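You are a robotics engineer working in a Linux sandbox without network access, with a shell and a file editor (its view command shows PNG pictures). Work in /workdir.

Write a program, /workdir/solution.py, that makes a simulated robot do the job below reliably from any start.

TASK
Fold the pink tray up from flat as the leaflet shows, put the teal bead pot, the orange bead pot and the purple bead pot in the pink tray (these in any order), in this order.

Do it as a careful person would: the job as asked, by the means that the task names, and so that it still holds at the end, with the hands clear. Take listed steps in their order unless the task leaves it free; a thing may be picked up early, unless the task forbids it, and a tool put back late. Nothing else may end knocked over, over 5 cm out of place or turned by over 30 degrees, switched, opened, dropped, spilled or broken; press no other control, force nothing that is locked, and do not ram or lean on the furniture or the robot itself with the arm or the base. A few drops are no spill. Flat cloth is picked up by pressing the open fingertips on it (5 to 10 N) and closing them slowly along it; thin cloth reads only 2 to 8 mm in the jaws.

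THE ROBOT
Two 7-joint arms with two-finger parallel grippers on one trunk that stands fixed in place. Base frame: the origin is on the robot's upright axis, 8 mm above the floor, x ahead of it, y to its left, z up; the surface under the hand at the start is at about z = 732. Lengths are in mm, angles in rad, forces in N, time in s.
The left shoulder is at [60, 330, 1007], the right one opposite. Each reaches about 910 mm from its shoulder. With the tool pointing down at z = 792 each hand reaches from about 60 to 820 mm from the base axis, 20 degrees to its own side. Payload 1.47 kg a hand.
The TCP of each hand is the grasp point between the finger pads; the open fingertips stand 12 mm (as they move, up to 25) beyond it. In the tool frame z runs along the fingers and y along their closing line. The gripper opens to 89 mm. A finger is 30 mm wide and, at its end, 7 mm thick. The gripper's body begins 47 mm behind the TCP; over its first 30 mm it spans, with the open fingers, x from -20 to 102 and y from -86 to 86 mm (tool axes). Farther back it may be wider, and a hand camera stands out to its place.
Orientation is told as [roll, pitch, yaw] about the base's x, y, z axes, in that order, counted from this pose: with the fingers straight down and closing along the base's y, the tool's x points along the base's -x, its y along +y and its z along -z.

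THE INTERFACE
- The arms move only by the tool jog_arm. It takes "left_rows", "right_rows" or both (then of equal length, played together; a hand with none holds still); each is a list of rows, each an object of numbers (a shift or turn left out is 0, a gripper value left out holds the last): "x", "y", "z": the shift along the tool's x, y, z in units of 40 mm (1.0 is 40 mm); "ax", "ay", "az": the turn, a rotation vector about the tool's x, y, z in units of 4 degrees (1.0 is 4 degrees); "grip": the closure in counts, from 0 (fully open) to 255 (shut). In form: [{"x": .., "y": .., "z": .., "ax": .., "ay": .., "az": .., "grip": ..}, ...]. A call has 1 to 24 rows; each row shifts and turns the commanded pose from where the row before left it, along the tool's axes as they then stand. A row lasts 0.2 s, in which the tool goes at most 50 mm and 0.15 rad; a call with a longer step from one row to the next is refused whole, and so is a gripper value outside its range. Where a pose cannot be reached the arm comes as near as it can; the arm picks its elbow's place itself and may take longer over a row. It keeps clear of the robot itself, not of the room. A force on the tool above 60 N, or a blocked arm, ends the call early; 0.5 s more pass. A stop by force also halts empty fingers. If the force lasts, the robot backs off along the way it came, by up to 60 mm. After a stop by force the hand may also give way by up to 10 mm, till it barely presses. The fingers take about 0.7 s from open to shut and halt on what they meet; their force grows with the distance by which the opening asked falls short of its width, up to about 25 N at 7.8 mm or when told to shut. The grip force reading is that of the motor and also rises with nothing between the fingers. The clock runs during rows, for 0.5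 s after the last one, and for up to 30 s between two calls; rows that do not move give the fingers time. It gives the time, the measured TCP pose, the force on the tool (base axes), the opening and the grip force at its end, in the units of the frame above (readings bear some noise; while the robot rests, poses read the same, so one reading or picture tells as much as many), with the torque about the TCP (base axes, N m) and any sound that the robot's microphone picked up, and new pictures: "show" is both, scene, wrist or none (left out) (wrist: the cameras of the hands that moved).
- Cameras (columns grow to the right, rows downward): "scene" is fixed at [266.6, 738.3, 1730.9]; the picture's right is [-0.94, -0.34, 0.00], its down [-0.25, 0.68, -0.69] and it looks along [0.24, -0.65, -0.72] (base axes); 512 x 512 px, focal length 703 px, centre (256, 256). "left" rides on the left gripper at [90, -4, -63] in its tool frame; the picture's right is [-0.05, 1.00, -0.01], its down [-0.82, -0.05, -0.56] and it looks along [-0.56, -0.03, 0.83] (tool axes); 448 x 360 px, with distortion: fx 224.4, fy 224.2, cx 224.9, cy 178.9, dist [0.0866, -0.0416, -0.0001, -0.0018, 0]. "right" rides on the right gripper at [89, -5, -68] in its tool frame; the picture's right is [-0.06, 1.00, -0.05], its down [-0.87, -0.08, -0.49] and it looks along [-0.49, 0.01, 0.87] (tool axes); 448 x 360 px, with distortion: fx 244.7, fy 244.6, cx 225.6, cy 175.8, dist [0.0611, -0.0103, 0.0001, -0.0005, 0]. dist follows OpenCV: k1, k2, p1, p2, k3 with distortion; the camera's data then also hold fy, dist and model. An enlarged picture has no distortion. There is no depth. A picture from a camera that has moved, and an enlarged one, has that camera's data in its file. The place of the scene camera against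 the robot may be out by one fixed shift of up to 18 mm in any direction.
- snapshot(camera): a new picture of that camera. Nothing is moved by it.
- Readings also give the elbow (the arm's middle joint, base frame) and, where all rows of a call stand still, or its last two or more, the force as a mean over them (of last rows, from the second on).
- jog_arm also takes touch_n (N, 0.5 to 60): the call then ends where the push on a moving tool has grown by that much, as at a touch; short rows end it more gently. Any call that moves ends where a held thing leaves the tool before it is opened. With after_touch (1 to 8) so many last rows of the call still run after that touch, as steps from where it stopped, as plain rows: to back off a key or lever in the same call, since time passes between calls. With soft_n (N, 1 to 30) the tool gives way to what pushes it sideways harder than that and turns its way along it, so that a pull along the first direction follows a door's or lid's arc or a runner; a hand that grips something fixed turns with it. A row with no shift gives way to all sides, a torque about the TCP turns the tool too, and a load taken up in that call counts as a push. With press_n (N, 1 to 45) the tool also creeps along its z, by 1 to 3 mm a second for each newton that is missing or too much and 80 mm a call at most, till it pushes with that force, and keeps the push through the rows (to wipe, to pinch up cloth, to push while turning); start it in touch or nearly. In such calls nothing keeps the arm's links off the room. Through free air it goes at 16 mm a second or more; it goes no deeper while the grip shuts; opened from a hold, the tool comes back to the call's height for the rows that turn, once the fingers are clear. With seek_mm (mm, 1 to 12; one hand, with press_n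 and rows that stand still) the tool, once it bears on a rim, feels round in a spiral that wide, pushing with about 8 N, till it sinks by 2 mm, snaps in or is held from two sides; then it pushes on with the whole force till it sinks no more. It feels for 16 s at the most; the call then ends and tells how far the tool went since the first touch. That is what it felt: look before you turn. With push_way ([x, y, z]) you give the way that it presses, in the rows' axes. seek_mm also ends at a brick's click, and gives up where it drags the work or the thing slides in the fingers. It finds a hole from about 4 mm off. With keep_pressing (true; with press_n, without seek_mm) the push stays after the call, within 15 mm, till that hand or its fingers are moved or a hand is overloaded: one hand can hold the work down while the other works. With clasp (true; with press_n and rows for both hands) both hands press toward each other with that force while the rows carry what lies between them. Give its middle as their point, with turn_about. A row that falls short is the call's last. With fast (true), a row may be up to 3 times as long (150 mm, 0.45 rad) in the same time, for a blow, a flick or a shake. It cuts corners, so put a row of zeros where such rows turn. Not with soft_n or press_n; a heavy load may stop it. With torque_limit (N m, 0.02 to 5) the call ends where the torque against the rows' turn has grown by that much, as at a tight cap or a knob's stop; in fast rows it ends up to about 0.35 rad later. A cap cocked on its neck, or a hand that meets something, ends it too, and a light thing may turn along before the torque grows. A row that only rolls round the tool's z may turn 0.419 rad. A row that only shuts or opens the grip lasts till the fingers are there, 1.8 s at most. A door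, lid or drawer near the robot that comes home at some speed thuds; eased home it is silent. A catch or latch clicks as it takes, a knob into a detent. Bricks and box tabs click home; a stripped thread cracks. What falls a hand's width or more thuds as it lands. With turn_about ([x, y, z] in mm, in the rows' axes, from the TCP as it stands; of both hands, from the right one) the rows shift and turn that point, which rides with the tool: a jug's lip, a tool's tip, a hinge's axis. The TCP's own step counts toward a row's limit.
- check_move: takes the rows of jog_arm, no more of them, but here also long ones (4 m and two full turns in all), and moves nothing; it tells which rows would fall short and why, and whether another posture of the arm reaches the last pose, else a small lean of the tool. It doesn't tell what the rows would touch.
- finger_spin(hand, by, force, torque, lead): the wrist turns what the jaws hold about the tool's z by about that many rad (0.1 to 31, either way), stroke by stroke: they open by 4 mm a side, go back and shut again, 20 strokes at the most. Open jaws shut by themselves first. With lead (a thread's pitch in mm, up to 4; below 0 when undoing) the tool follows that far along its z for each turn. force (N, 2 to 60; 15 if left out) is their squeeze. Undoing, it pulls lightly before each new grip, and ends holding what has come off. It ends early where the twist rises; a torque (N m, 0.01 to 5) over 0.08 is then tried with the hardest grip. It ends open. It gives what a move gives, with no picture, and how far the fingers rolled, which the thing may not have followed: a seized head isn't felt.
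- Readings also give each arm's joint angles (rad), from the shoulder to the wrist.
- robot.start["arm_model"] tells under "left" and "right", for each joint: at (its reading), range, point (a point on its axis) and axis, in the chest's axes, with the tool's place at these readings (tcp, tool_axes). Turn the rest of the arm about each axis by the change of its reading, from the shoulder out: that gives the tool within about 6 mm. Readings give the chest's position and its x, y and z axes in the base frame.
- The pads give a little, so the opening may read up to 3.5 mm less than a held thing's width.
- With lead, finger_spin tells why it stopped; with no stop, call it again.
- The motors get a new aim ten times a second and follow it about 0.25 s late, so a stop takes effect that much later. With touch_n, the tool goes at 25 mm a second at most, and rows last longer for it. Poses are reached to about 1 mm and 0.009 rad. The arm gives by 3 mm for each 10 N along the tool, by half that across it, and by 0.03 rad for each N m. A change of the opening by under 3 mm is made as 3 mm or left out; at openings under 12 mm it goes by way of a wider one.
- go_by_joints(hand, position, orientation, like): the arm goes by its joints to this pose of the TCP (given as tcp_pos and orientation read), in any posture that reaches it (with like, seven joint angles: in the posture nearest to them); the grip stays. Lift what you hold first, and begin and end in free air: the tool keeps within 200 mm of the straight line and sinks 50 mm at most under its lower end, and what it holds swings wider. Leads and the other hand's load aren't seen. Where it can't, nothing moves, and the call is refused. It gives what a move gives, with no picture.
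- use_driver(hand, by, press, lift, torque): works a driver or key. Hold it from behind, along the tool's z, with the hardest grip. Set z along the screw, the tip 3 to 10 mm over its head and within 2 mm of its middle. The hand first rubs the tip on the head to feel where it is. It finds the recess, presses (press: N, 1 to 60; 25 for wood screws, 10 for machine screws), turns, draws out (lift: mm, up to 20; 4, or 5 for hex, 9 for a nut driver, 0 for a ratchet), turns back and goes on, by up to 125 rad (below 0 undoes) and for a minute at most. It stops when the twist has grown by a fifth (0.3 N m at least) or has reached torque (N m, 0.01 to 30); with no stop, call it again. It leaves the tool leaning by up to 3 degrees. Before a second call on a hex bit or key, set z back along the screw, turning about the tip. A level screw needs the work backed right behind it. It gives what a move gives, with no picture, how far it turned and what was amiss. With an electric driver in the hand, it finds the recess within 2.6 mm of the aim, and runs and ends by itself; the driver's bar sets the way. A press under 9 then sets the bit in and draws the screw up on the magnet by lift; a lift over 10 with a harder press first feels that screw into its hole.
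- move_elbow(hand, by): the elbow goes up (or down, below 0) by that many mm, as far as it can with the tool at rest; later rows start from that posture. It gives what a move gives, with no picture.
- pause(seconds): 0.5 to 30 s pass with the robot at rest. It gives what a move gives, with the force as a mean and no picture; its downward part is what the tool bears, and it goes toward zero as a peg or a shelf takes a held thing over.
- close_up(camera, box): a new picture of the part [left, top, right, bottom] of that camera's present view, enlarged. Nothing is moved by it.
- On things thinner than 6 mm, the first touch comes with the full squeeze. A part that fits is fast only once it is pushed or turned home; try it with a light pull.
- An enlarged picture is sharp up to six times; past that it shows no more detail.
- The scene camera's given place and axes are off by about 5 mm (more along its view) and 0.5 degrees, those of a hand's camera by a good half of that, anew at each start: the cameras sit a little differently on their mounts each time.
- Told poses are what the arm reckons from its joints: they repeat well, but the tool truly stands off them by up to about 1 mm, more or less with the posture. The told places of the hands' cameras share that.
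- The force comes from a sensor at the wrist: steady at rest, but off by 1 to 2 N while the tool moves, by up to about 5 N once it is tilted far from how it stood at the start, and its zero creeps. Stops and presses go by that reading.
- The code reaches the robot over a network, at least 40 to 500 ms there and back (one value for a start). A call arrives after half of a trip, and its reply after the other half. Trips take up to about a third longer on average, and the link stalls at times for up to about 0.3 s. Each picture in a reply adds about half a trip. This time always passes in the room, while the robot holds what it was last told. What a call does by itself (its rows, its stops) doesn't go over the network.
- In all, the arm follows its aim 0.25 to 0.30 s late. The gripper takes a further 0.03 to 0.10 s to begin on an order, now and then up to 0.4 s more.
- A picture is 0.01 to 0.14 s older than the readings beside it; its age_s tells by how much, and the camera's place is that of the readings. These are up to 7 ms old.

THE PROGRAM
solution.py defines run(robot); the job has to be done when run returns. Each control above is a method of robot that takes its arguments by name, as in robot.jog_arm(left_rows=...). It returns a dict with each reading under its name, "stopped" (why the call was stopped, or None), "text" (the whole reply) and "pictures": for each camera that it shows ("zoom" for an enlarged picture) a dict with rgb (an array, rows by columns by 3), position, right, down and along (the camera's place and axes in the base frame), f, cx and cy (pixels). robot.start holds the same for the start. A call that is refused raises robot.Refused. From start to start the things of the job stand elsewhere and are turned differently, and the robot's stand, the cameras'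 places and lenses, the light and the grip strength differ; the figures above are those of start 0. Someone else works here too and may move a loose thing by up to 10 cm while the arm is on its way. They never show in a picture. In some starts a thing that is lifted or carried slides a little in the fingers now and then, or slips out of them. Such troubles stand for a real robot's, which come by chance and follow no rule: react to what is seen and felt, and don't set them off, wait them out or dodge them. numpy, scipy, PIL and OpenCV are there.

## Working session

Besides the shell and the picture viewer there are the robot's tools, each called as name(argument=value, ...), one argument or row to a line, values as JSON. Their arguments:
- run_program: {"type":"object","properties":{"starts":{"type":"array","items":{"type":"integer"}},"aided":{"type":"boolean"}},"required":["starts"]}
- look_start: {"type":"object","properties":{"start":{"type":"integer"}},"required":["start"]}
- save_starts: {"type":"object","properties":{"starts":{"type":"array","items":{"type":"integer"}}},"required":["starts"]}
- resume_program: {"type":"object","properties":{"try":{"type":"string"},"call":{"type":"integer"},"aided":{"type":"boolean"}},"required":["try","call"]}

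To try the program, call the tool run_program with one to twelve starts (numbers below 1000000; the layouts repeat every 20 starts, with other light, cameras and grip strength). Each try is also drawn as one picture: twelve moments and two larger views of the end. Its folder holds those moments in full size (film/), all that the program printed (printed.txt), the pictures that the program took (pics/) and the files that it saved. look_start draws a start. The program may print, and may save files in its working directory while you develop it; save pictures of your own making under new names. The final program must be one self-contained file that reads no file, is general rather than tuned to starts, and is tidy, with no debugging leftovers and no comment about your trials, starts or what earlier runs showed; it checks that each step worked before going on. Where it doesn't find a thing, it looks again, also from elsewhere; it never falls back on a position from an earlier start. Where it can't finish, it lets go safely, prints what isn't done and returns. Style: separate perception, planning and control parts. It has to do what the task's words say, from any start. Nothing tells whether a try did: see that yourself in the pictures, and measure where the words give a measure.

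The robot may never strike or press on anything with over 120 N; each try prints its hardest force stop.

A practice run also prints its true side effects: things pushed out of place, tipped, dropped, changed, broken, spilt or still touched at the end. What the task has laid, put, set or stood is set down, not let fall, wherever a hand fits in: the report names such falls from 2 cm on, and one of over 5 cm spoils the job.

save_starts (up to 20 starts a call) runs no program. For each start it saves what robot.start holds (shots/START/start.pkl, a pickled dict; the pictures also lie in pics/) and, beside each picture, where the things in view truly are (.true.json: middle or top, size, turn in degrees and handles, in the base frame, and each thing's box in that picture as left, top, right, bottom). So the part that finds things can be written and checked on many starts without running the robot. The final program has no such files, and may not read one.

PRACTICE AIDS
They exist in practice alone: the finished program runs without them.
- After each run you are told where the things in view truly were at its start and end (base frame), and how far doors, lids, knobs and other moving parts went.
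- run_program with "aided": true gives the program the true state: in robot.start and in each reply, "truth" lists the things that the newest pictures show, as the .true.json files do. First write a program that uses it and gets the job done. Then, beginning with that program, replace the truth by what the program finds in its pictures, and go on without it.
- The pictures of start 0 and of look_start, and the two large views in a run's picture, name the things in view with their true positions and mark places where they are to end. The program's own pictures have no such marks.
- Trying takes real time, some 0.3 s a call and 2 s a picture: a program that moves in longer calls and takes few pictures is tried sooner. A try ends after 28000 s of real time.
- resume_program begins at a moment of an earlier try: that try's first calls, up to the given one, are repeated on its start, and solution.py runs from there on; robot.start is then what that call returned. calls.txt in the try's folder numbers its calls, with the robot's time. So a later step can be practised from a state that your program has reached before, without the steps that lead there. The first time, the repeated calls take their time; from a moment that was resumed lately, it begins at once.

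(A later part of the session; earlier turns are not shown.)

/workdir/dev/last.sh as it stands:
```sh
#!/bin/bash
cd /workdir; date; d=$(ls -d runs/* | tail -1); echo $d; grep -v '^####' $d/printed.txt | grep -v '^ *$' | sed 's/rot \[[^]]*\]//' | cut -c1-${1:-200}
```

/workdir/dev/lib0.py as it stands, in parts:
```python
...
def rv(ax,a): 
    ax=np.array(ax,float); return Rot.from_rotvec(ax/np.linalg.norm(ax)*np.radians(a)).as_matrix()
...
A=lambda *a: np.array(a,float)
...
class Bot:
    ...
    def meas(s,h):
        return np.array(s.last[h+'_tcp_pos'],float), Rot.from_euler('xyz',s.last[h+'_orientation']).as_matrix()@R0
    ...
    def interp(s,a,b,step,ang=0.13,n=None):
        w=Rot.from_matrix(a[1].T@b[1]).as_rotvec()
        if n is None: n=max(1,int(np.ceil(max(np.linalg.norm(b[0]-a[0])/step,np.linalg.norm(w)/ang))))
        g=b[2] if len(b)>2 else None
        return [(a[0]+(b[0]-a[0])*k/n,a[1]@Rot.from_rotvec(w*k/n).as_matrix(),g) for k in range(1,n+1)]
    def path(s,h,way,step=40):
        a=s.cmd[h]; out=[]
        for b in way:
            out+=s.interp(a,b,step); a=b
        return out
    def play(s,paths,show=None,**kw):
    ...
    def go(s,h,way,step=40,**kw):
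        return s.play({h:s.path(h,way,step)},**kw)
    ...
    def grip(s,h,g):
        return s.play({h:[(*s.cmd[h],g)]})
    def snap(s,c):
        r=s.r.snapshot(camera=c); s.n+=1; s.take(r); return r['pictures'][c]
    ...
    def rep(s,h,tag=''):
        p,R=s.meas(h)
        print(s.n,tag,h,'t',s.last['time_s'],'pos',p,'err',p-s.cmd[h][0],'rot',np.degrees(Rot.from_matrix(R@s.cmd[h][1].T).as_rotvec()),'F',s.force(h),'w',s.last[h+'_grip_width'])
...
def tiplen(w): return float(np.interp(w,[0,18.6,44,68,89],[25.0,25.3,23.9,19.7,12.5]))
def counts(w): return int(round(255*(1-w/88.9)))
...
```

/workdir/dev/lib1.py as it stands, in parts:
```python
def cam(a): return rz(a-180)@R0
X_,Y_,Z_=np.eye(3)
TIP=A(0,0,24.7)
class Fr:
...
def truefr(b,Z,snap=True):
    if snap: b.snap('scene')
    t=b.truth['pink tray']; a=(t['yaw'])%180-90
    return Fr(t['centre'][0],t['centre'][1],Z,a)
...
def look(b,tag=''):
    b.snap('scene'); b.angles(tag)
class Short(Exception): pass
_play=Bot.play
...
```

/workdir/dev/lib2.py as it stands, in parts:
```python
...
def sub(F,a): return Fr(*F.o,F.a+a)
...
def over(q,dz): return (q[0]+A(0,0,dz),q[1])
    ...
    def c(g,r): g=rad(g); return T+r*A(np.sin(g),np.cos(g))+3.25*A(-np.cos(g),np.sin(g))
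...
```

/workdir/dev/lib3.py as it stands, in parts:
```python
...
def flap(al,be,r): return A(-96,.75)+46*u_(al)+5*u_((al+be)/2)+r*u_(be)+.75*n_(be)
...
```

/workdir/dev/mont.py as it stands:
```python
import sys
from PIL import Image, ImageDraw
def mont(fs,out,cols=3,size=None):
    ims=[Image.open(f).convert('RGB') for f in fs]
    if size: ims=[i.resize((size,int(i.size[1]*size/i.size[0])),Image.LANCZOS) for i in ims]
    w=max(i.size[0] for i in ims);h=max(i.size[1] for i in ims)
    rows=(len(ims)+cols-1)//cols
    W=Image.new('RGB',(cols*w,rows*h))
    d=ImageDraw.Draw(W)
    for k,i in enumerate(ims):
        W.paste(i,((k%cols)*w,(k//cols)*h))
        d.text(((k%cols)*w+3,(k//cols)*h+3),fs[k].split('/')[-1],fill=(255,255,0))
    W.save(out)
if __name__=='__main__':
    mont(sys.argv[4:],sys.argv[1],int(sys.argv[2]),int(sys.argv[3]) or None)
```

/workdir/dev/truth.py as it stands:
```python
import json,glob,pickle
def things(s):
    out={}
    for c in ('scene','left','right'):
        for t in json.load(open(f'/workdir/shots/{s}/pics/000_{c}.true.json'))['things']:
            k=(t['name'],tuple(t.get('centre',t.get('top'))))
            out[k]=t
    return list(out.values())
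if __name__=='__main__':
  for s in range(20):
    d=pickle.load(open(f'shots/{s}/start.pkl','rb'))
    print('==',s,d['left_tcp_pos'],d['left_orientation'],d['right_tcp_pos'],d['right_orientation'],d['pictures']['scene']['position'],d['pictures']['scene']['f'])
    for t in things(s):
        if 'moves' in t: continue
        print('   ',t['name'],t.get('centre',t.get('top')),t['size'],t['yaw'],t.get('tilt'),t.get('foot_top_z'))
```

View /workdir/dev/m.png

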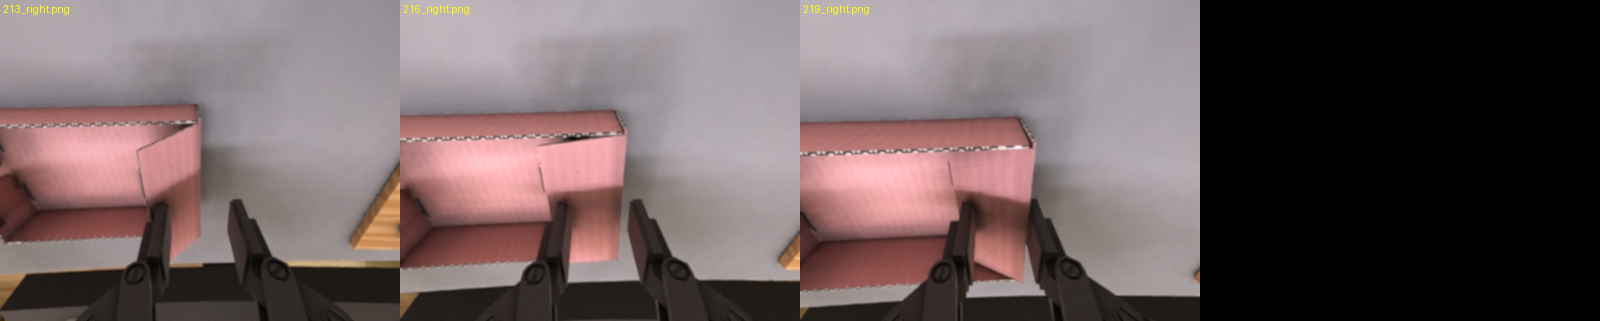

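```bash
cd /workdir && cat >> dev/lib3.py <<'E'
import re
def play3(s,paths,show=None,tol=10,**kw):
    for k in range(6):
        r=_play(s,paths,show,**kw)
        if r['stopped'] and 'left the tool' in r['stopped']:
            i=int(re.search(r'row (\d+)',r['stopped']).group(1))-1
            paths={h:p[min(i,len(p)-1):] for h,p in paths.items()}; continue
        break
    if r['stopped'] and 'touch_n' not in kw: raise Short()
    for h in paths:
        if np.linalg.norm(s.meas(h)[0]-s.cmd[h][0])>tol and 'press_n' not in kw:
            s.rep(h,'SHORT'); print(r['text'][-300:]); raise Short()
    return r
Bot.play=play3
E
cat > dev/e26.py <<'E'
def main(robot):
    b=Bot(robot); b.scene=b.snap('scene')
    Z=742; F=truefr(b,Z,False); h='right'; sg=-1
    E=sub(F,-90*sg); R=cam(90*sg)
    def at(c,w): return E((c[0]-w/2,0,c[1]),R,A(0,0,tiplen(w)),counts(w))
    for bs in ((220,230),(240,250),(260,)):
        P=[flap(90,be,np.interp(be,[180,250],[31,35])) for be in bs]
        b.go(h,[at(c,c[0]+(104 if be<200 else 98)) for c,be in zip(P,bs)],step=4); b.rep(h,bs[-1]); print(b.last['right_finger_force']); look(b); b.snap(h)
    b.go(h,[at((-90.3,12),6.5)[:2]+(255,)],step=2); b.grip(h,255); b.rep(h,'shut'); print(b.last['right_finger_force']); look(b); b.snap(h)
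    b.grip(h,counts(20)); b.go(h,[over(b.cmd[h],90)]); look(b,'free'); b.snap(h)
    b.go('left',[over(b.cmd['left'],80)],step=10); look(b); b.snap('left'); b.snap(h)
E
cat dev/lib0.py dev/lib1.py dev/lib2.py dev/lib3.py dev/e26.py > solution.py
```

```text
(no output)
```

resume_program(
  try="037_start4",
  call=174,
  aided=true,
)

```text
start 4: the program ran to its end; ended at 376 s after 23 calls; force stops 0; side effects: gift tray right side is still touched; gift tray right inner is still touched; picture: runs/038_start4/film.png
truly, at the start (base frame, mm): pink tray middle [485.0, 154.0, 743.0], turned -90.0 degrees; bead pot middle [376.0, -142.0, 773.0], turned -54.0 degrees; pink tray inside top [489.0, 154.0, 744.0], turned -90.0 degrees; bead pot middle [452.0, -140.0, 773.0], turned -89.0 degrees; bead pot middle [544.0, -145.0, 773.0], turned -119.0 degrees; pot board middle [456.0, -133.0, 748.0], turned -90.0 degrees; pink tray front wall middle [403.0, 154.0, 743.0], turned to -0.0 degrees (shut 90.0, open 0.0); pink tray left front ear middle [404.0, 273.0, 743.0], turned to -0.0 degrees (shut 90.0, open 0.0); pink tray left outer wall middle [484.0, 273.0, 743.0], turned to 0.0 degrees (shut 90.0, open 0.0); pink tray right front ear middle [405.0, 35.0, 743.0], turned to -0.0 degrees (shut 90.0, open 0.0); pink tray back wall middle [566.0, 154.0, 743.0], turned to -0.0 degrees (shut 90.0, open 0.0); pink tray right outer wall middle [485.0, 35.0, 743.0], turned to 0.0 degrees (shut 90.0, open 0.0); pink tray left wall top middle [484.0, 298.0, 743.0], turned to -0.0 degrees (shut 90.0, open 0.0); pink tray right wall top middle [485.0, 10.0, 743.0], turned to -0.0 degrees (shut 90.0, open 0.0); pink tray left inner wall middle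 [484.0, 323.0, 743.0], turned to -0.0 degrees (shut 90.0, open 0.0); pink tray left back ear middle [564.0, 273.0, 743.0], turned to 0.0 degrees (shut 90.0, open 0.0)
truly, at the end (base frame, mm): pink tray middle [459.0, 192.0, 796.0], turned -89.0 degrees; bead pot middle [376.0, -142.0, 773.0], turned -54.0 degrees; pink tray inside top [463.0, 192.0, 797.0], turned -89.0 degrees; pink tray right wall top middle [460.0, 121.0, 875.0], turned to 84.9 degrees (shut 90.0, open 0.0); pink tray right outer wall middle [460.0, 111.0, 854.0], turned to 88.2 degrees (shut 90.0, open 0.0); pink tray right inner wall middle [460.0, 125.0, 851.0], turned to 69.7 degrees (shut 90.0, open 0.0); pink tray right back ear middle [495.0, 114.0, 853.0], turned to 89.3 degrees (shut 90.0, open 0.0); pink tray left front ear middle [421.0, 289.0, 781.0], turned to 81.9 degrees (shut 90.0, open 0.0); pink tray left back ear middle [492.0, 294.0, 780.0], turned to 74.6 degrees (shut 90.0, open 0.0); pink tray front wall middle [398.0, 199.0, 817.0], turned to 85.6 degrees (shut 90.0, open 0.0); pink tray back wall middle [519.0, 201.0, 817.0], turned to 85.5 degrees (shut 90.0, open 0.0); pink tray left outer wall middle [456.0, 303.0, 755.0], turned to 10.1 degrees (shut 90.0, open 0.0); pink tray left wall top middle [456.0, 328.0, 750.0], turned to 2.4 degrees (shut 90.0, open 0.0); pink tray left inner wall middle [455.0, 352.0, 746.0], turned to 2.3 degrees (shut 90.0, open 0.0); pot board middle [456.0, -133.0, 748.0], turned -90.0 degrees; gift tray leaflet middle [730.0, 208.0, 875.0], turned -94.0 degrees
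truly, parts that move: pink tray front wall turns from 90 (shut) to 0 (open) degrees: -0 at the start, -0 to 91.7 on the way, 85.6 at the end; pink tray left front ear turns from 90 (shut) to 0 (open) degrees: -0 at the start, -0 to 84.9 on the way, 81.9 at the end; pink tray left outer wall turns from 90 (shut) to 0 (open) degrees: 0 at the start, 0 to 21.9 on the way, 10.1 at the end; pink tray right front ear turns from 90 (shut) to 0 (open) degrees: -0 at the start, -0 to 90 on the way, 89.3 at the end; pink tray back wall turns from 90 (shut) to 0 (open) degrees: -0 at the start, -0 to 91.7 on the way, 85.5 at the end; pink tray right outer wall turns from 90 (shut) to 0 (open) degrees: 0 at the start, 0 to 90.6 on the way, 88.2 at the end; pink tray left wall top turns from 90 (shut) to 0 (open) degrees: -0 at the start, -0 to 3.3 on the way, 2.4 at the end; pink tray right wall top turns from 90 (shut) to 0 (open) degrees: -0 at the start, -0 to 104.3 on the way, 84.9 at the end
```

```bash
cd /workdir && dev/last.sh 200; d=$(ls -d runs/* | tail -1); python dev/mont.py dev/m.png 4 400 $(ls $d/pics/*_right.png $d/pics/*_left.png)
```

```text
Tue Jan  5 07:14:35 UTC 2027
runs/038_start4
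stopped 2 stopped in row 4 (right hand): the held thing left the tool; the commanded pose is now the measured one
3 230 right t 355.5 pos [458.1 126.6 790.4] err [-0.36  0.07  0.67]  F [-0.7  0.   2.1] w 28.5
0.5
    4  [457.0, 210.0, 743.0] -89.0 0 bw=91 fw=91 lbe=83 lfe=84 rbe=90 rfe=90 riw=31 row=91 rwt=104
6 250 right t 358.6 pos [458.3 122.3 782.5] err [-0.24  0.49  0.27]  F [0.4 0.8 1.5] w 19.8
0.8
    7  [457.0, 210.0, 743.0] -89.0 0 bw=91 fw=91 lbe=83 lfe=85 rbe=90 rfe=90 riw=53 row=90 rwt=104
9 260 right t 361.7 pos [458.6 120.5 782.1] err [0.01 1.59 2.03]  F [-1.2  1.9  2.8] w 16.3
6.5
    10  [457.0, 210.0, 743.0] -89.0 0 bw=91 fw=91 lbe=83 lfe=84 rbe=90 rfe=90 riw=62 row=89 rwt=100
13 shut right t 365.6 pos [458.8 118.4 782.3] err [0.17 1.94 3.2 ]  F [-0.9  2.4  3.7] w 13.3
19.3
    14  [458.0, 210.0, 743.0] -89.0 0 bw=91 fw=91 lbe=83 lfe=84 rbe=90 rfe=90 riw=81 row=89 rwt=87
    18 free [458.0, 188.0, 791.0] -88.0 27 bw=86 fw=89 lbe=75 lfe=83 liw=2 low=22 lwt=3 rbe=89 rfe=89 riw=71 row=88 rwt=84
    21  [459.0, 192.0, 796.0] -89.0 22 bw=86 fw=86 lbe=75 lfe=82 liw=2 low=10 lwt=2 rbe=89 rfe=89 riw=70 row=88 rwt=85
```

View /workdir/dev/m.png

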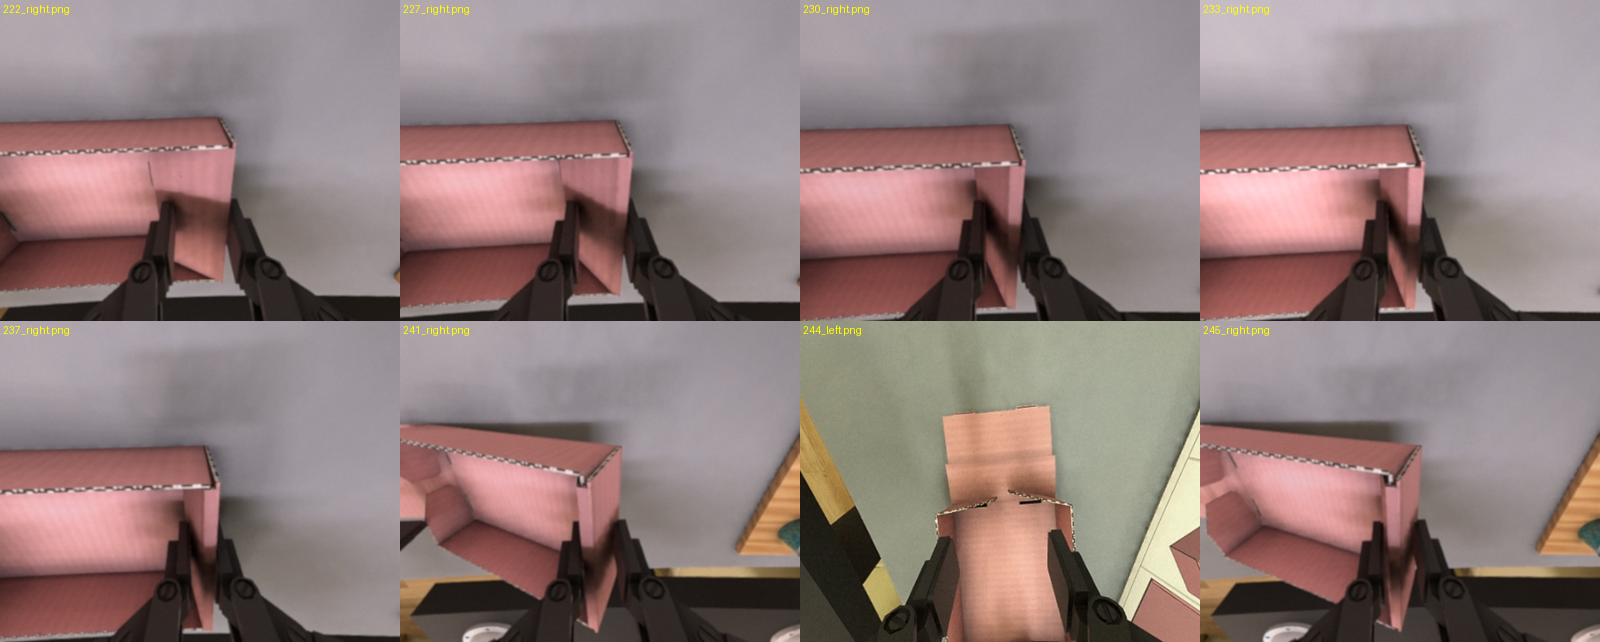

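```bash
cd /workdir && cat > dev/e27.py <<'E'
def main(robot):
    b=Bot(robot); b.scene=b.snap('scene')
    Z=742; F=Fr(457,210,Z,1); h='right'; sg=-1
    E=sub(F,-90*sg); R=cam(90*sg)
    def at(x,z,lean=0,g=None): return E((x,0,z),rv(Y_,lean)@R,TIP,g)
    def st(t): b.rep(h,t); print(b.last['right_finger_force']); look(b)
    st('0'); robot.pause(seconds=3); b.n+=1; look(b)
    for k in range(2):
        b.grip(h,counts(18)); b.go(h,[at(-89,4.5)],step=3); st('low')
        b.play({h:[at(-90,4.5,0,255),at(-91,4.5),at(-92,4.5),at(-92,4.5)]}); st('shut')
    b.snap(h)
    if b.last['right_grip_width']>8:
      for lean in (-4,-8,0):
        b.go(h,[at(-92.5,4.5,lean)]); st(lean)
    b.grip(h,counts(45)); st('open'); b.snap(h)
    b.go(h,[over(b.cmd[h],90)]); look(b,'free'); b.snap(h)
    b.go('left',[over(b.cmd['left'],80)],step=10); look(b); b.snap('left'); b.snap(h)
E
cat dev/lib0.py dev/lib1.py dev/lib2.py dev/lib3.py dev/e27.py > solution.py
```

```text
(no output)
```

resume_program(
  try="038_start4",
  call=187,
  aided=true,
)

```text
start 4: the program ran to its end; ended at 395 s after 25 calls; force stops 0; side effects: none; picture: runs/039_start4/film.png
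truly, at the start (base frame, mm): pink tray middle [485.0, 154.0, 743.0], turned -90.0 degrees; bead pot middle [376.0, -142.0, 773.0], turned -54.0 degrees; pink tray inside top [489.0, 154.0, 744.0], turned -90.0 degrees; bead pot middle [452.0, -140.0, 773.0], turned -89.0 degrees; bead pot middle [544.0, -145.0, 773.0], turned -119.0 degrees; pot board middle [456.0, -133.0, 748.0], turned -90.0 degrees; pink tray front wall middle [403.0, 154.0, 743.0], turned to -0.0 degrees (shut 90.0, open 0.0); pink tray left front ear middle [404.0, 273.0, 743.0], turned to -0.0 degrees (shut 90.0, open 0.0); pink tray left outer wall middle [484.0, 273.0, 743.0], turned to 0.0 degrees (shut 90.0, open 0.0); pink tray right front ear middle [405.0, 35.0, 743.0], turned to -0.0 degrees (shut 90.0, open 0.0); pink tray back wall middle [566.0, 154.0, 743.0], turned to -0.0 degrees (shut 90.0, open 0.0); pink tray right outer wall middle [485.0, 35.0, 743.0], turned to 0.0 degrees (shut 90.0, open 0.0); pink tray left wall top middle [484.0, 298.0, 743.0], turned to -0.0 degrees (shut 90.0, open 0.0); pink tray right wall top middle [485.0, 10.0, 743.0], turned to -0.0 degrees (shut 90.0, open 0.0); pink tray left inner wall middle [484.0, 323.0, 743.0], turned to -0.0 degrees (shut 90.0, open 0.0); pink tray left back ear middle [564.0, 273.0, 743.0], turned to 0.0 degrees (shut 90.0, open 0.0)
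truly, at the end (base frame, mm): pink tray middle [457.0, 209.0, 743.0], turned -89.0 degrees; bead pot middle [376.0, -142.0, 773.0], turned -54.0 degrees; pink tray inside top [461.0, 209.0, 744.0], turned -89.0 degrees; pink tray right wall top middle [458.0, 115.0, 790.0], turned to 86.5 degrees (shut 90.0, open 0.0); pink tray right inner wall middle [458.0, 118.0, 767.0], turned to 92.6 degrees (shut 90.0, open 0.0); pink tray right outer wall middle [458.0, 113.0, 767.0], turned to 89.4 degrees (shut 90.0, open 0.0); pink tray right back ear middle [494.0, 116.0, 767.0], turned to 89.5 degrees (shut 90.0, open 0.0); pink tray right front ear middle [426.0, 115.0, 764.0], turned to 89.5 degrees (shut 90.0, open 0.0); pink tray left back ear middle [492.0, 310.0, 767.0], turned to 75.5 degrees (shut 90.0, open 0.0); pink tray left front ear middle [422.0, 308.0, 764.0], turned to 77.9 degrees (shut 90.0, open 0.0); pink tray front wall middle [399.0, 208.0, 766.0], turned to 91.2 degrees (shut 90.0, open 0.0); pink tray back wall middle [518.0, 210.0, 766.0], turned to 84.1 degrees (shut 90.0, open 0.0); pink tray left outer wall middle [455.0, 328.0, 743.0], turned to 0.2 degrees (shut 90.0, open 0.0); pink tray left wall top middle [455.0, 354.0, 744.0], turned to -0.0 degrees (shut 90.0, open 0.0); pink tray left inner wall middle [455.0, 378.0, 744.0], turned to -0.0 degrees (shut 90.0, open 0.0); pot board middle [456.0, -133.0, 748.0], turned -90.0 degrees
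truly, parts that move: pink tray front wall turns from 90 (shut) to 0 (open) degrees: -0 at the start, -0 to 91.7 on the way, 91.2 at the end; pink tray left front ear turns from 90 (shut) to 0 (open) degrees: -0 at the start, -0 to 84.8 on the way, 77.9 at the end; pink tray left outer wall turns from 90 (shut) to 0 (open) degrees: 0 at the start, 0 to 0.2 on the way, 0.2 at the end; pink tray right front ear turns from 90 (shut) to 0 (open) degrees: -0 at the start, -0 to 90 on the way, 89.5 at the end; pink tray back wall turns from 90 (shut) to 0 (open) degrees: -0 at the start, -0 to 91.7 on the way, 84.1 at the end; pink tray right outer wall turns from 90 (shut) to 0 (open) degrees: 0 at the start, 0 to 90.6 on the way, 89.4 at the end; pink tray left wall top turns from 90 (shut) to 0 (open) degrees: -0 at the start, -0 to -0 on the way, -0 at the end; pink tray right wall top turns from 90 (shut) to 0 (open) degrees: -0 at the start, -0 to 104.3 on the way, 86.5 at the end
```

```bash
cd /workdir && dev/last.sh 200; d=$(ls -d runs/* | tail -1); python dev/mont.py dev/m.png 4 400 $(ls $d/pics/*_right.png $d/pics/*_left.png)
```

```text
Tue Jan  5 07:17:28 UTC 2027
runs/039_start4
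1 0 right t 365.6 pos [458.6 118.6 782.3] err [0. 0. 0.]  F [-0.9  2.4  3.7] w 13.3
18.9
    2  [458.0, 210.0, 743.0] -89.0 0 bw=91 fw=91 lbe=83 lfe=84 rbe=90 rfe=90 riw=81 row=89 rwt=86
    4  [458.0, 210.0, 743.0] -89.0 0 bw=91 fw=91 lbe=83 lfe=84 rbe=90 rfe=90 riw=83 row=89 rwt=86
6 low right t 375.1 pos [458.9 120.4 769.2] err [ 0.35 -0.61 -2.  ]  F [-0.2  2.2  3. ] w 19.4
0.9
    7  [458.0, 209.0, 743.0] -89.0 0 bw=91 fw=91 lbe=82 lfe=84 rbe=90 rfe=90 riw=76 row=89 rwt=90
8 shut right t 377.5 pos [458.4 116.7 769. ] err [-0.21 -1.31 -2.2 ]  F [-0.6  1.1  4. ] w 6.5
27.9
    9  [457.0, 210.0, 743.0] -89.0 0 bw=91 fw=91 lbe=80 lfe=82 rbe=90 rfe=90 riw=106 row=90 rwt=74
11 low right t 380.9 pos [458.9 117.1 768.2] err [ 0.35 -3.91 -3.  ]  F [ 0.  -0.9  2.9] w 18.2
0.1
    12  [457.0, 210.0, 743.0] -89.0 0 bw=91 fw=91 lbe=79 lfe=81 rbe=90 rfe=90 riw=96 row=89 rwt=83
13 shut right t 383.4 pos [458.5 116.8 768.9] err [-0.11 -1.21 -2.3 ]  F [0.3 2.7 1.5] w 6.5
27.3
    14  [457.0, 210.0, 743.0] -89.0 0 bw=91 fw=92 lbe=78 lfe=80 rbe=90 rfe=90 riw=95 row=90 rwt=86
16 open right t 386.3 pos [458.7 115.6 767.8] err [ 0.09 -2.41 -3.4 ]  F [-0.2 -1.2  1.5] w 45.2
0.0
    17  [457.0, 209.0, 743.0] -89.0 0 bw=91 fw=92 lbe=76 lfe=78 rbe=90 rfe=90 riw=93 row=89 rwt=86
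    20 free [457.0, 209.0, 743.0] -89.0 0 bw=91 fw=92 lbe=76 lfe=78 rbe=90 rfe=90 riw=93 row=89 rwt=86
    23  [457.0, 209.0, 743.0] -89.0 0 bw=84 fw=91 lbe=76 lfe=78 rbe=90 rfe=90 riw=93 row=89 rwt=86
```

View /workdir/dev/m.png

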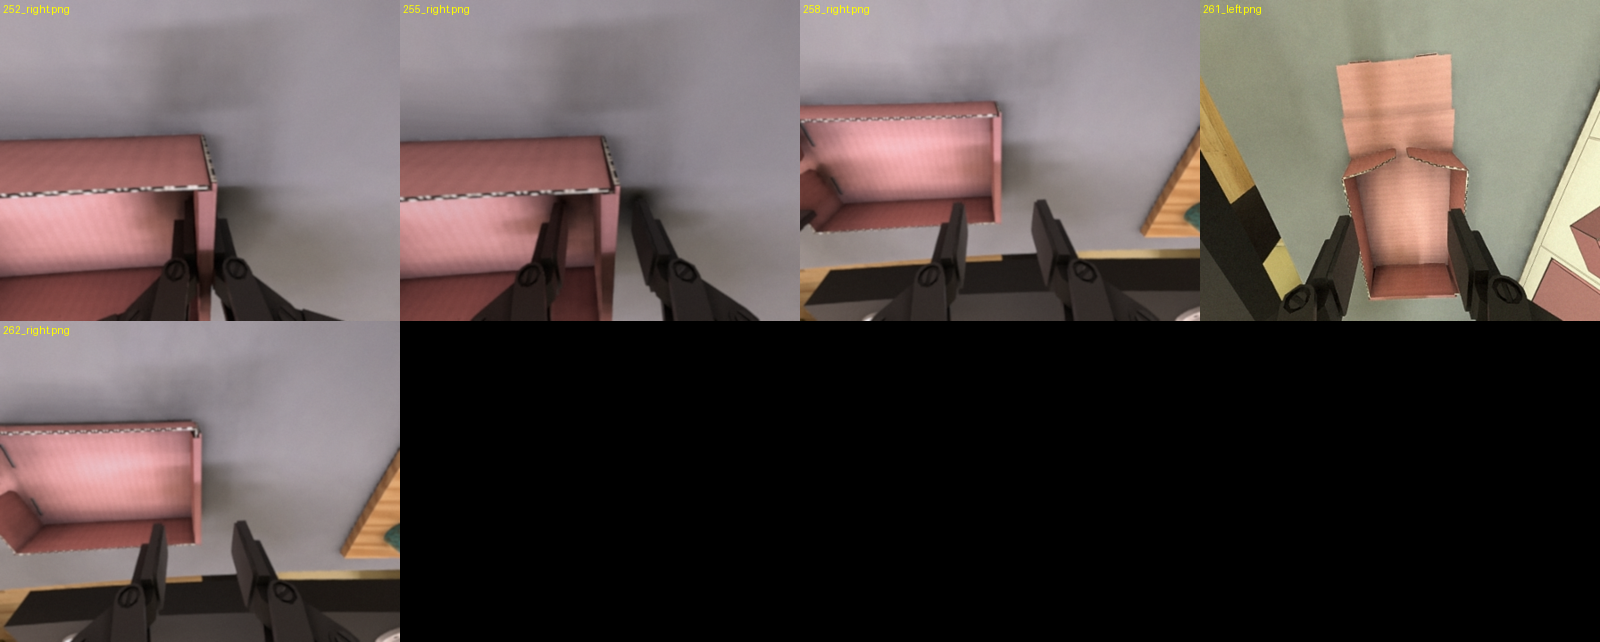

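```bash
cd /workdir && python - <<'E'
import pickle,sys,numpy as np
sys.path.insert(0,'dev')
from truth import things
for s in range(20):
    T=things(s); d=pickle.load(open(f'shots/{s}/start.pkl','rb'))
    o=[]
    for t in T:
        if 'moves' in t or 'inside' in t['name'] or t['name']=='bead pot': continue
        c=t.get('centre',t.get('top'))
        o.append(f"{t['name'].replace('gift tray ','').replace('pink ','')}({c[0]:.0f},{c[1]:.0f},{t['yaw']:.0f})"+(f"{[int(x) for x in t['size']]}" if 'tray' not in t['name'] else ''))
    print(s,' '.join(o),'| L',[int(x) for x in d['left_tcp_pos']],'R',[int(x) for x in d['right_tcp_pos']])
print(d.keys()); print(d['text'][-900:])
print(d['arm_model']['left'])
E
```

```text
0 tray(575,68,65) spray bottle(656,-493,-91)[111, 58, 270] pot board(582,-260,144)[85, 245, 12] | L [437, 150, 1034] R [499, -374, 975]
1 tray(429,90,-109) pot board(448,-185,-177)[83, 256, 12] leaflet(671,170,-95) | L [451, 101, 1024] R [477, -326, 1009]
2 tray(557,156,160) bottle of distilled water(519,-413,41)[66, 66, 191] pot board(601,-194,66)[79, 270, 12] | L [445, 128, 1000] R [426, -181, 1040]
3 tray(485,144,-62) leaflet(764,94,-87) pot board(535,-203,-125)[85, 235, 12] | L [593, 269, 995] R [342, -189, 1001]
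4 tray(485,154,-90) pot board(456,-133,-90)[84, 257, 12] | L [433, 162, 1059] R [409, -216, 1034]
5 tray(430,145,-62) leaflet(711,221,-89) pot board(371,-148,-127)[75, 238, 12] brooch back(715,505,-89)[30, 30, 29] steel bench block(715,505,-89)[84, 84, 25] | L [576, 293, 992] R [363, -145, 1084]
6 tray(644,171,69) pot board(465,-213,177)[74, 236, 11] glue bottle(428,-429,-115)[66, 42, 175] bottle of distilled water(664,-415,72)[66, 66, 191] | L [365, 140, 1082] R [427, -176, 1047]
7 tray(585,99,-87) bottle of distilled water(474,-459,-75)[66, 66, 191] pot board(583,-239,-171)[86, 244, 13] | L [436, 155, 1057] R [401, -229, 1064]
8 tray(440,89,-105) pot board(409,-246,-179)[78, 244, 12] | L [383, 81, 1057] R [388, -252, 1069]
9 tray(508,134,-77) pot board(542,-273,155)[75, 234, 11] | L [450, 105, 1012] R [415, -203, 1044]
10 tray(533,40,-109) spray bottle(626,-504,-154)[111, 58, 270] pot board(533,-310,149)[78, 256, 11] glue bottle(317,-499,110)[66, 42, 175] wire jig plate(747,-361,-63)[222, 139, 15] | L [389, 31, 1085] R [480, -342, 1051]
11 tray(445,198,-85) pot board(453,-138,-127)[81, 236, 13] bottle of distilled water(572,-363,2)[66, 66, 191] | L [424, 183, 1074] R [447, -117, 1011]
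12 tray(491,143,107) pot board(520,-250,-13)[75, 259, 13] | L [427, 177, 1042] R [474, -244, 985]
13 tray(530,107,-106) pot board(508,-239,27)[81, 252, 12] | L [448, 114, 987] R [521, -330, 981]
14 tray(515,107,109) bottle of distilled water(634,-355,-100)[66, 66, 191] pot board(471,-170,-114)[83, 245, 12] wire jig plate(773,-246,-37)[214, 134, 15] | L [378, 97, 1070] R [492, -305, 979]
15 tray(478,138,-155) glue bottle(510,-292,88)[66, 42, 175] bottle of distilled water(655,-220,67)[66, 66, 191] pot board(500,-118,-72)[85, 258, 13] | L [468, 178, 1019] R [513, -230, 976]
16 tray(614,22,-115) pot board(536,-242,4)[79, 261, 12] | L [447, 116, 1024] R [441, -300, 1023]
17 tray(453,103,-117) glue bottle(494,-417,107)[66, 42, 175] pot board(510,-231,48)[83, 261, 11] | L [378, 98, 1079] R [394, -243, 1077]
18 tray(473,53,112) leaflet(703,184,-89) pot board(390,-179,-93)[80, 242, 11] | L [514, 97, 1011] R [445, -308, 1025]
19 tray(566,123,-67) spray bottle(601,-382,-170)[111, 58, 270] pot board(467,-139,5)[79, 239, 13] bottle of distilled water(453,-412,151)[66, 66, 191] | L [412, 209, 1069] R [544, -191, 980]
dict_keys(['stopped', 'text', 'time_s', 'left_tcp_pos', 'left_orientation', 'left_ft_force', 'left_torque', 'left_grip_width', 'left_finger_force', 'left_joint angles', 'left_elbow', 'right_tcp_pos', 'right_orientation', 'right_ft_force', 'right_torque', 'right_grip_width', 'right_finger_force', 'right_joint angles', 'right_elbow', 'chest position', 'chest axes', 'pictures', 'arm_model'])
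time_s: 0.0
left_tcp_pos: [412.5, 209.2, 1069.5]
left_orientation: [0.0, 0.002, 0.002]
left_ft_force: [0.0, 0.0, 0.0]
left_torque: [0.0, 0.0, 0.0]
left_grip_width: 88.8
left_finger_force: 0.1
left_joint angles: [1.243, -0.508, -0.707, 2.093, -0.323, 1.457, -2.501]
left_elbow: [58.0, 443.0, 1281.9]
right_tcp_pos: [544.5, -191.5, 980.1]
right_orientation: [0.0, -0.002, 0.002]
right_ft_force: [0.0, 0.0, 0.0]
right_torque: [0.0, 0.0, 0.0]
right_grip_width: 88.8
right_finger_force: 0.1
right_joint angles: [-0.18, 0.115, 0.48, 1.88, -0.058, 1.157, -2.822]
right_elbow: [142.9, -320.1, 1293.0]
chest position: [0.1, -0.0, 1006.9]
chest axes: [[1.0, 0.0, 0.0], [0.0, 1.0, 0.0], [0.0, 0.0, 1.0]]
{'at': [1.2432, -0.50841, -0.70738, 2.09213, -0.32306, 1.45718, -2.50071], 'range': [[-3.05433, 3.05433], [-2.02458, 2.05949], [-3.05433, 3.05433], [-0.05236, 3.15905], [-3.05433, 3.05433], [-1.65806, 3.10669], [-3.05433, 3.05433]], 'point': [[60.0, 330.0, 0.0], [60.0, 330.0, 0.0], [14.1, 465.0, 255.9], [57.6, 443.0, 275.4], [352.0, 254.6, 309.2], [352.0, 254.6, 309.2], [412.8, 209.2, 212.2]], 'axis': [[0.0, 0.0, -1.0], [0.9468, 0.3218, 0.0], [0.1567, -0.4609, -0.8735], [0.537, 0.7821, -0.3163], [-0.7969, 0.5933, 0.1142], [0.5971, 0.8022, -0.0009], [0.0013, 0.0002, 1.0]], 'slides': [False, False, False, False, False, False, False], 'tcp': [412.7, 209.2, 62.4], 'tool_axes': [[-1.0, -0.001, 0.0013], [-0.001, 1.0, -0.0002], [-0.0013, -0.0002, -1.0]]}
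```

```bash
cd /workdir && for r in 003 004 005 006; do echo "== $r"; sed -n '/^def run/,$p' runs/${r}_*/solution.py | cut -c1-220 | head -24; grep -v '^####' runs/${r}_*/printed.txt | grep -v '^ *$' | sed 's/rot \[[^]]*\]//' | cut -c1-130 | head -14; done 2>&1 | head -130; nproc
```

```text
== 003
def run(robot):
    b=Bot(robot); b.scene=robot.start['pictures']['scene']
    # right camera looks at left gripper
    b.play({'left':b.path('left',[(A(450,150,900),down(0))]),'right':b.path('right',b.turn('right',A(450,-150,950),0,90))})
    b.rep('left');b.rep('right')
    print(b.last['text'])
    Rr=rv([1,0,0],55)@down(90)
    b.go('right',[(A(450,-20,980),Rr)]); b.rep('right')
    b.snap('right')
    b.zoom('right',[140,20,320,200])
    b.go('left',b.turn('left',A(450,150,900),0,90));b.rep('left')
    b.snap('right')
    b.zoom('right',[120,20,330,230])
    b.grip('left',255);b.rep('left')
    b.zoom('right',[120,20,330,230])
    b.go('right',[(A(450,-150,950),down(90))])
    b.go('left',[(A(420,400,900),down(90)),(A(420,400,785),down(90))]);b.rep('left')
    b.zoom_at(A(420,400,800),90)
    for g in (255,200,128,60,0):
        b.grip('left',g); b.rep('left','g%d'%g)
        r=b.go('left',[(A(420,400,745),down(90))],step=2,touch_n=3); b.rep('left','touch')
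        if g==255: print(r['text'])
        b.go('left',[b.cmd['left']]); b.rep('left','still')
        b.go('left',[(b.cmd['left'][0]-A(0,0,2),down(90))]); b.rep('left','push')
stopped 1 stopped in row 7 (right hand): the arm was blocked (forearm on something outside); the commanded pose is now the measure
1  left t 2.1 pos [448.6 150.5 898. ] err [0. 0. 0.]  F [-0.5  0.1  0.4] w 88.9
1  right t 2.1 pos [ 418.7 -203.4 1016.4] err [0. 0. 0.]  F [-0.2  0.   0.1] w 88.9
time_s: 2.1
left_tcp_pos: [448.6, 150.5, 898.0]
left_orientation: [0.005, 0.009, -0.002]
left_ft_force: [-0.5, 0.1, 0.4]
left_torque: [-0.02, -0.08, -0.01]
left_grip_width: 88.9
left_finger_force: 0.0
left_joint angles: [0.88, -0.047, -0.442, 2.297, -0.028, 0.897, -2.69]
left_elbow: [99.0, 318.0, 1301.8]
right_tcp_pos: [418.7, -203.4, 1016.4]
right_orientation: [-0.005, 0.004, 0.339]
== 004
def run(robot):
    b=Bot(robot); b.scene=robot.start['pictures']['scene']
    b.joints('left',A(450,150,950),down(90))
    b.joints('right',A(450,-120,1000),down(180))
    b.go('right',b.turn('right',A(450,-120,1000),180,90))
    Rr=rv([1,0,0],58)@down(90)
    b.go('right',[(A(450,-60,1070),Rr)]); b.rep('right')
    print(b.last['text'])
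    b.snap('right')
    b.zoom('right',[120,50,330,230])
    b.grip('left',128);b.rep('left')
    b.zoom('right',[160,100,290,220])
    b.grip('left',255);b.rep('left')
    b.zoom('right',[160,100,290,220])
    b.go('left',b.turn('left',A(450,150,950),90,180));b.rep('left')
    b.snap('right')
    b.zoom('right',[160,100,290,220])
joints left [ 0.43 -0.11  0.    2.22  0.    1.04 -1.14] 0.0 [0.499, -0.115, -0.066, 2.218, -0.005, 1.037, -1.136] None
joints right [ 0.49 -0.11  0.    2.06  0.    1.19  0.49] 0.0 [0.375, -0.106, 0.113, 2.061, 0.014, 1.189, 0.483] None
4  right t 16.0 pos [ 450.1  -59.5 1070. ] err [0.1 0.5 0. ]  F [-0.1 -0.3 -0.1] w 88.9
time_s: 16.0
left_tcp_pos: [449.9, 149.9, 949.8]
left_orientation: [0.0, 0.004, 1.567]
left_ft_force: [-0.4, 0.1, 0.5]
left_torque: [0.0, -0.07, 0.0]
left_grip_width: 88.9
left_finger_force: 0.1
left_joint angles: [0.501, -0.115, -0.068, 2.218, -0.005, 1.037, -1.138]
left_elbow: [78.0, 324.0, 1303.8]
right_tcp_pos: [450.1, -59.5, 1070.0]
right_orientation: [0.005, -1.01, 1.571]
== 005
def run(robot):
    b=Bot(robot); b.scene=robot.start['pictures']['scene']
    Z=742; C=A(484.6,154,0)
    W=60
    b.joints('left',A(420,225,900),down(270))
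    b.joints('right',A(510,70,900),down(90))
    b.play({'left':[(*b.cmd['left'],counts(W))],'right':[(*b.cmd['right'],255)]})
    b.go('right',[(A(510,80,780),down(90))])
    b.go('right',[(A(510,80,760),down(90))],step=2,touch_n=3); b.rep('right')
    b.go('right',[(b.cmd['right'][0]-A(0,0,5),down(90))]); b.rep('right')
    R=rv([0,1,0],-3)@down(270)
    s=np.sign((R.T@A(-1,0,0))[1]); loc=A(0,s*W/2,tiplen(W))
    hx=C[0]-58.5
    b.go('left',[pose_pt(R,loc,[hx-46-6,220,Z+8])]); b.rep('left')
    b.go('left',[pose_pt(R,loc,[hx-46-6,220,Z-5])],step=1,touch_n=2); b.rep('left')
    z0=(b.meas('left')[0]+R@loc)[2]; print('z0',z0)
    b.go('left',[pose_pt(R,loc,[hx-46-6,220,z0+0.2])]); b.rep('left')
    b.snap('left'); b.angles()
    for d in (3,1,0,-0.5,-1,-1.5):
        b.go('left',[pose_pt(R,loc,[hx-46-d,220,z0+0.2])]); b.rep('left','d%.1f'%d)
        if b.force('left')[0]<-3: break
    r0=46+d
    for a in (3,6,10,15,25,40):
        b.go('left',[pose_pt(R,loc,[hx-r0*np.cos(np.radians(a)),220,z0+0.2+r0*np.sin(np.radians(a))])],step=2); b.rep('left','a%d'%a)
joints left [ 0.28 -0.23  0.    2.48  0.    0.88  1.85] 0.0001 [0.241, -0.23, 0.038, 2.487, 0.014, 0.881, 1.84] None
joints right [0.73 0.5  0.   1.55 0.   1.08 2.3 ] 0.0 [0.764, 0.501, -0.047, 1.56, 0.019, 1.08, 2.283] None
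stopped 5 stopped in row 8 (right hand): the force on the tool changed by as much as was asked; the commanded pose now lies on the
5  right t 19.0 pos [510.5  80.7 768.3] err [0. 0. 0.]  F [-0.2 -0.1  0.7] w 0.0
6  right t 20.2 pos [510.5  80.6 768.1] err [ 0.  -0.1  4.8]  F [-1.4 -0.9  7.2] w 0.0
7  left t 22.0 pos [402.7 219.6 772.8] err [-0.25 -0.4   0.16]  F [-0.7  0.1  0.5] w 60.0
stopped 8 stopped in row 10 (left hand): the force on the tool changed by as much as was asked; the commanded pose now lies on the
8  left t 25.0 pos [403.1 219.7 765.2] err [0. 0. 0.]  F [-0.4  0.2  0.6] w 60.0
z0 742.5588381293902
9  left t 26.4 pos [402.6 220.2 765.3] err [-0.35  0.2  -0.1 ]  F [-0.7  0.1  0.6] w 60.0
    10  [485.0, 154.0, 743.0] -90.0 0 
11 d3.0 left t 28.2 pos [406.3 220.2 765.3] err [ 0.35  0.2  -0.1 ]  F [-0.4  0.4  0.1] w 60.0
12 d1.0 left t 29.4 pos [408.2 219.8 765.3] err [ 0.25 -0.2  -0.1 ]  F [-0.5  0.   0.5] w 60.0
13 d0.0 left t 30.6 pos [409.1 219.8 764.9] err [ 0.15 -0.2  -0.5 ]  F [-0.8  0.3  0.9] w 60.0
== 006
def run(robot):
    b=Bot(robot); b.scene=robot.start['pictures']['scene']
    Z=742; C=A(484.6,154,0)
    W=60
    b.joints('left',A(420,225,900),down(270))
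    b.joints('right',A(485,70,900),down(90))
    b.play({'left':[(*b.cmd['left'],counts(W))],'right':[(*b.cmd['right'],counts(75))]})
    b.go('right',[(A(490,90,775),down(90))])
    b.go('right',[(A(490,90,750),down(90))],step=2,touch_n=3); b.rep('right')
    b.go('right',[(b.cmd['right'][0]-A(0,0,7),down(90))]); b.rep('right')
    R=rv([0,1,0],-3)@down(270)
    s=np.sign((R.T@A(-1,0,0))[1]); loc=A(0,s*W/2,tiplen(W))
    hx=C[0]-58.5
    b.go('left',[pose_pt(R,loc,[hx-46-6,220,Z+8])]); b.rep('left'); b.rep('right')
    b.go('left',[pose_pt(R,loc,[hx-46-6,220,Z-5])],step=1,touch_n=2); b.rep('left')
    z0=(b.meas('left')[0]+R@loc)[2]; print('z0',z0)
    for d in (1,0,-0.5,-1,-1.5,-2,-2.5):
        b.go('left',[pose_pt(R,loc,[hx-46-d,220,z0+0.2])]); b.rep('left','d%.1f'%d)
        if b.force('left')[0]<-4: break
2
```

save_starts(
  starts=[20,21,22,24,25,35,36,39,41,56],
)

```text
shots/20: start.pkl, pics/000_scene.true.json, pics/000_right.true.json, pics/000_left.true.json
shots/21: start.pkl, pics/000_scene.true.json, pics/000_right.true.json, pics/000_left.true.json
shots/22: start.pkl, pics/000_scene.true.json, pics/000_right.true.json, pics/000_left.true.json
shots/24: start.pkl, pics/000_scene.true.json, pics/000_right.true.json, pics/000_left.true.json
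shots/25: start.pkl, pics/000_scene.true.json, pics/000_right.true.json, pics/000_left.true.json
shots/35: start.pkl, pics/000_scene.true.json, pics/000_right.true.json, pics/000_left.true.json
shots/36: start.pkl, pics/000_scene.true.json, pics/000_right.true.json, pics/000_left.true.json
shots/39: start.pkl, pics/000_scene.true.json, pics/000_right.true.json, pics/000_left.true.json
shots/41: start.pkl, pics/000_scene.true.json, pics/000_right.true.json, pics/000_left.true.json
shots/56: start.pkl, pics/000_scene.true.json, pics/000_right.true.json, pics/000_left.true.json
```

```bash
cd /workdir && python - <<'E'
import pickle,sys,numpy as np
sys.path.insert(0,'dev')
from truth import things
for s in [0,20,1,21,41,2,22,4,24,5,25,15,35,16,36,56,19,39]:
    T=things(s); d=pickle.load(open(f'shots/{s}/start.pkl','rb'))
    o=[]
    for t in T:
        if 'moves' in t or 'inside' in t['name'] or t['name']=='bead pot': continue
        c=t.get('centre',t.get('top'))
        o.append(f"{t['name'].replace('gift tray ','').replace('pink ','')[:12]}({c[0]:.0f},{c[1]:.0f},{c[2]:.0f},{t['yaw']:.0f})"+(f"{[int(x) for x in t['size']]}" if 'board' in t['name'] or t['name']=='pink tray' else ''))
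    print(s,' '.join(o))
E
python dev/mont.py dev/m.png 4 400 shots/{1,21,41,15,16,36,56,35,2,22,5,25}/pics/000_left.png
```

```text
0 tray(575,68,732,65)[191, 117, 2] spray bottle(656,-493,866,-91) pot board(582,-260,737,144)[85, 245, 12]
20 tray(575,68,732,65)[191, 117, 2] pot board(582,-260,737,144)[85, 245, 12]
1 tray(429,90,742,-109)[191, 117, 2] pot board(448,-185,748,-177)[83, 256, 12] leaflet(671,170,874,-95)
21 tray(429,90,742,-109)[191, 117, 2] leaflet(671,170,874,-95) pot board(448,-185,748,-177)[83, 256, 12]
41 tray(429,90,742,-109)[191, 117, 2] leaflet(671,170,874,-95) pot board(448,-185,748,-177)[83, 256, 12]
2 tray(557,156,750,160)[191, 117, 2] bottle of di(519,-413,844,41) pot board(601,-194,754,66)[79, 270, 12]
22 tray(557,157,750,160)[191, 117, 2] bottle of di(519,-413,844,41) pot board(601,-194,754,66)[79, 270, 12]
4 tray(485,154,743,-90)[191, 117, 2] pot board(456,-133,748,-90)[84, 257, 12]
24 tray(485,154,743,-90)[191, 117, 2] pot board(456,-133,748,-90)[84, 257, 12]
5 tray(430,145,750,-62)[191, 117, 2] leaflet(711,221,882,-89) pot board(371,-148,755,-127)[75, 238, 12] brooch back(715,505,782,-89) steel bench (715,505,762,-89)
25 tray(431,145,750,-62)[191, 117, 2] pot board(371,-149,755,-127)[75, 238, 12]
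15 tray(478,138,734,-155)[191, 117, 2] glue bottle(510,-292,821,88) bottle of di(655,-220,829,67) pot board(500,-118,740,-72)[85, 258, 13]
35 tray(478,137,734,-155)[191, 117, 2] glue bottle(510,-292,821,88) pot board(500,-119,740,-72)[85, 258, 13] bottle of di(655,-220,829,67)
16 tray(614,22,741,-115)[191, 117, 2] pot board(536,-242,747,4)[79, 261, 12]
36 tray(614,22,741,-115)[191, 117, 2] pot board(536,-242,747,4)[79, 261, 12]
56 tray(614,21,741,-115)[191, 117, 2] pot board(536,-242,747,4)[79, 261, 12] bottle of di(754,-440,836,56)
19 tray(566,123,748,-67)[191, 117, 2] spray bottle(601,-382,882,-170) pot board(467,-139,754,5)[79, 239, 13] bottle of di(453,-412,843,151)
39 tray(566,123,748,-67)[191, 117, 2] pot board(467,-139,754,4)[79, 239, 13] bottle of di(453,-412,843,151) spray bottle(601,-382,882,-170)
```

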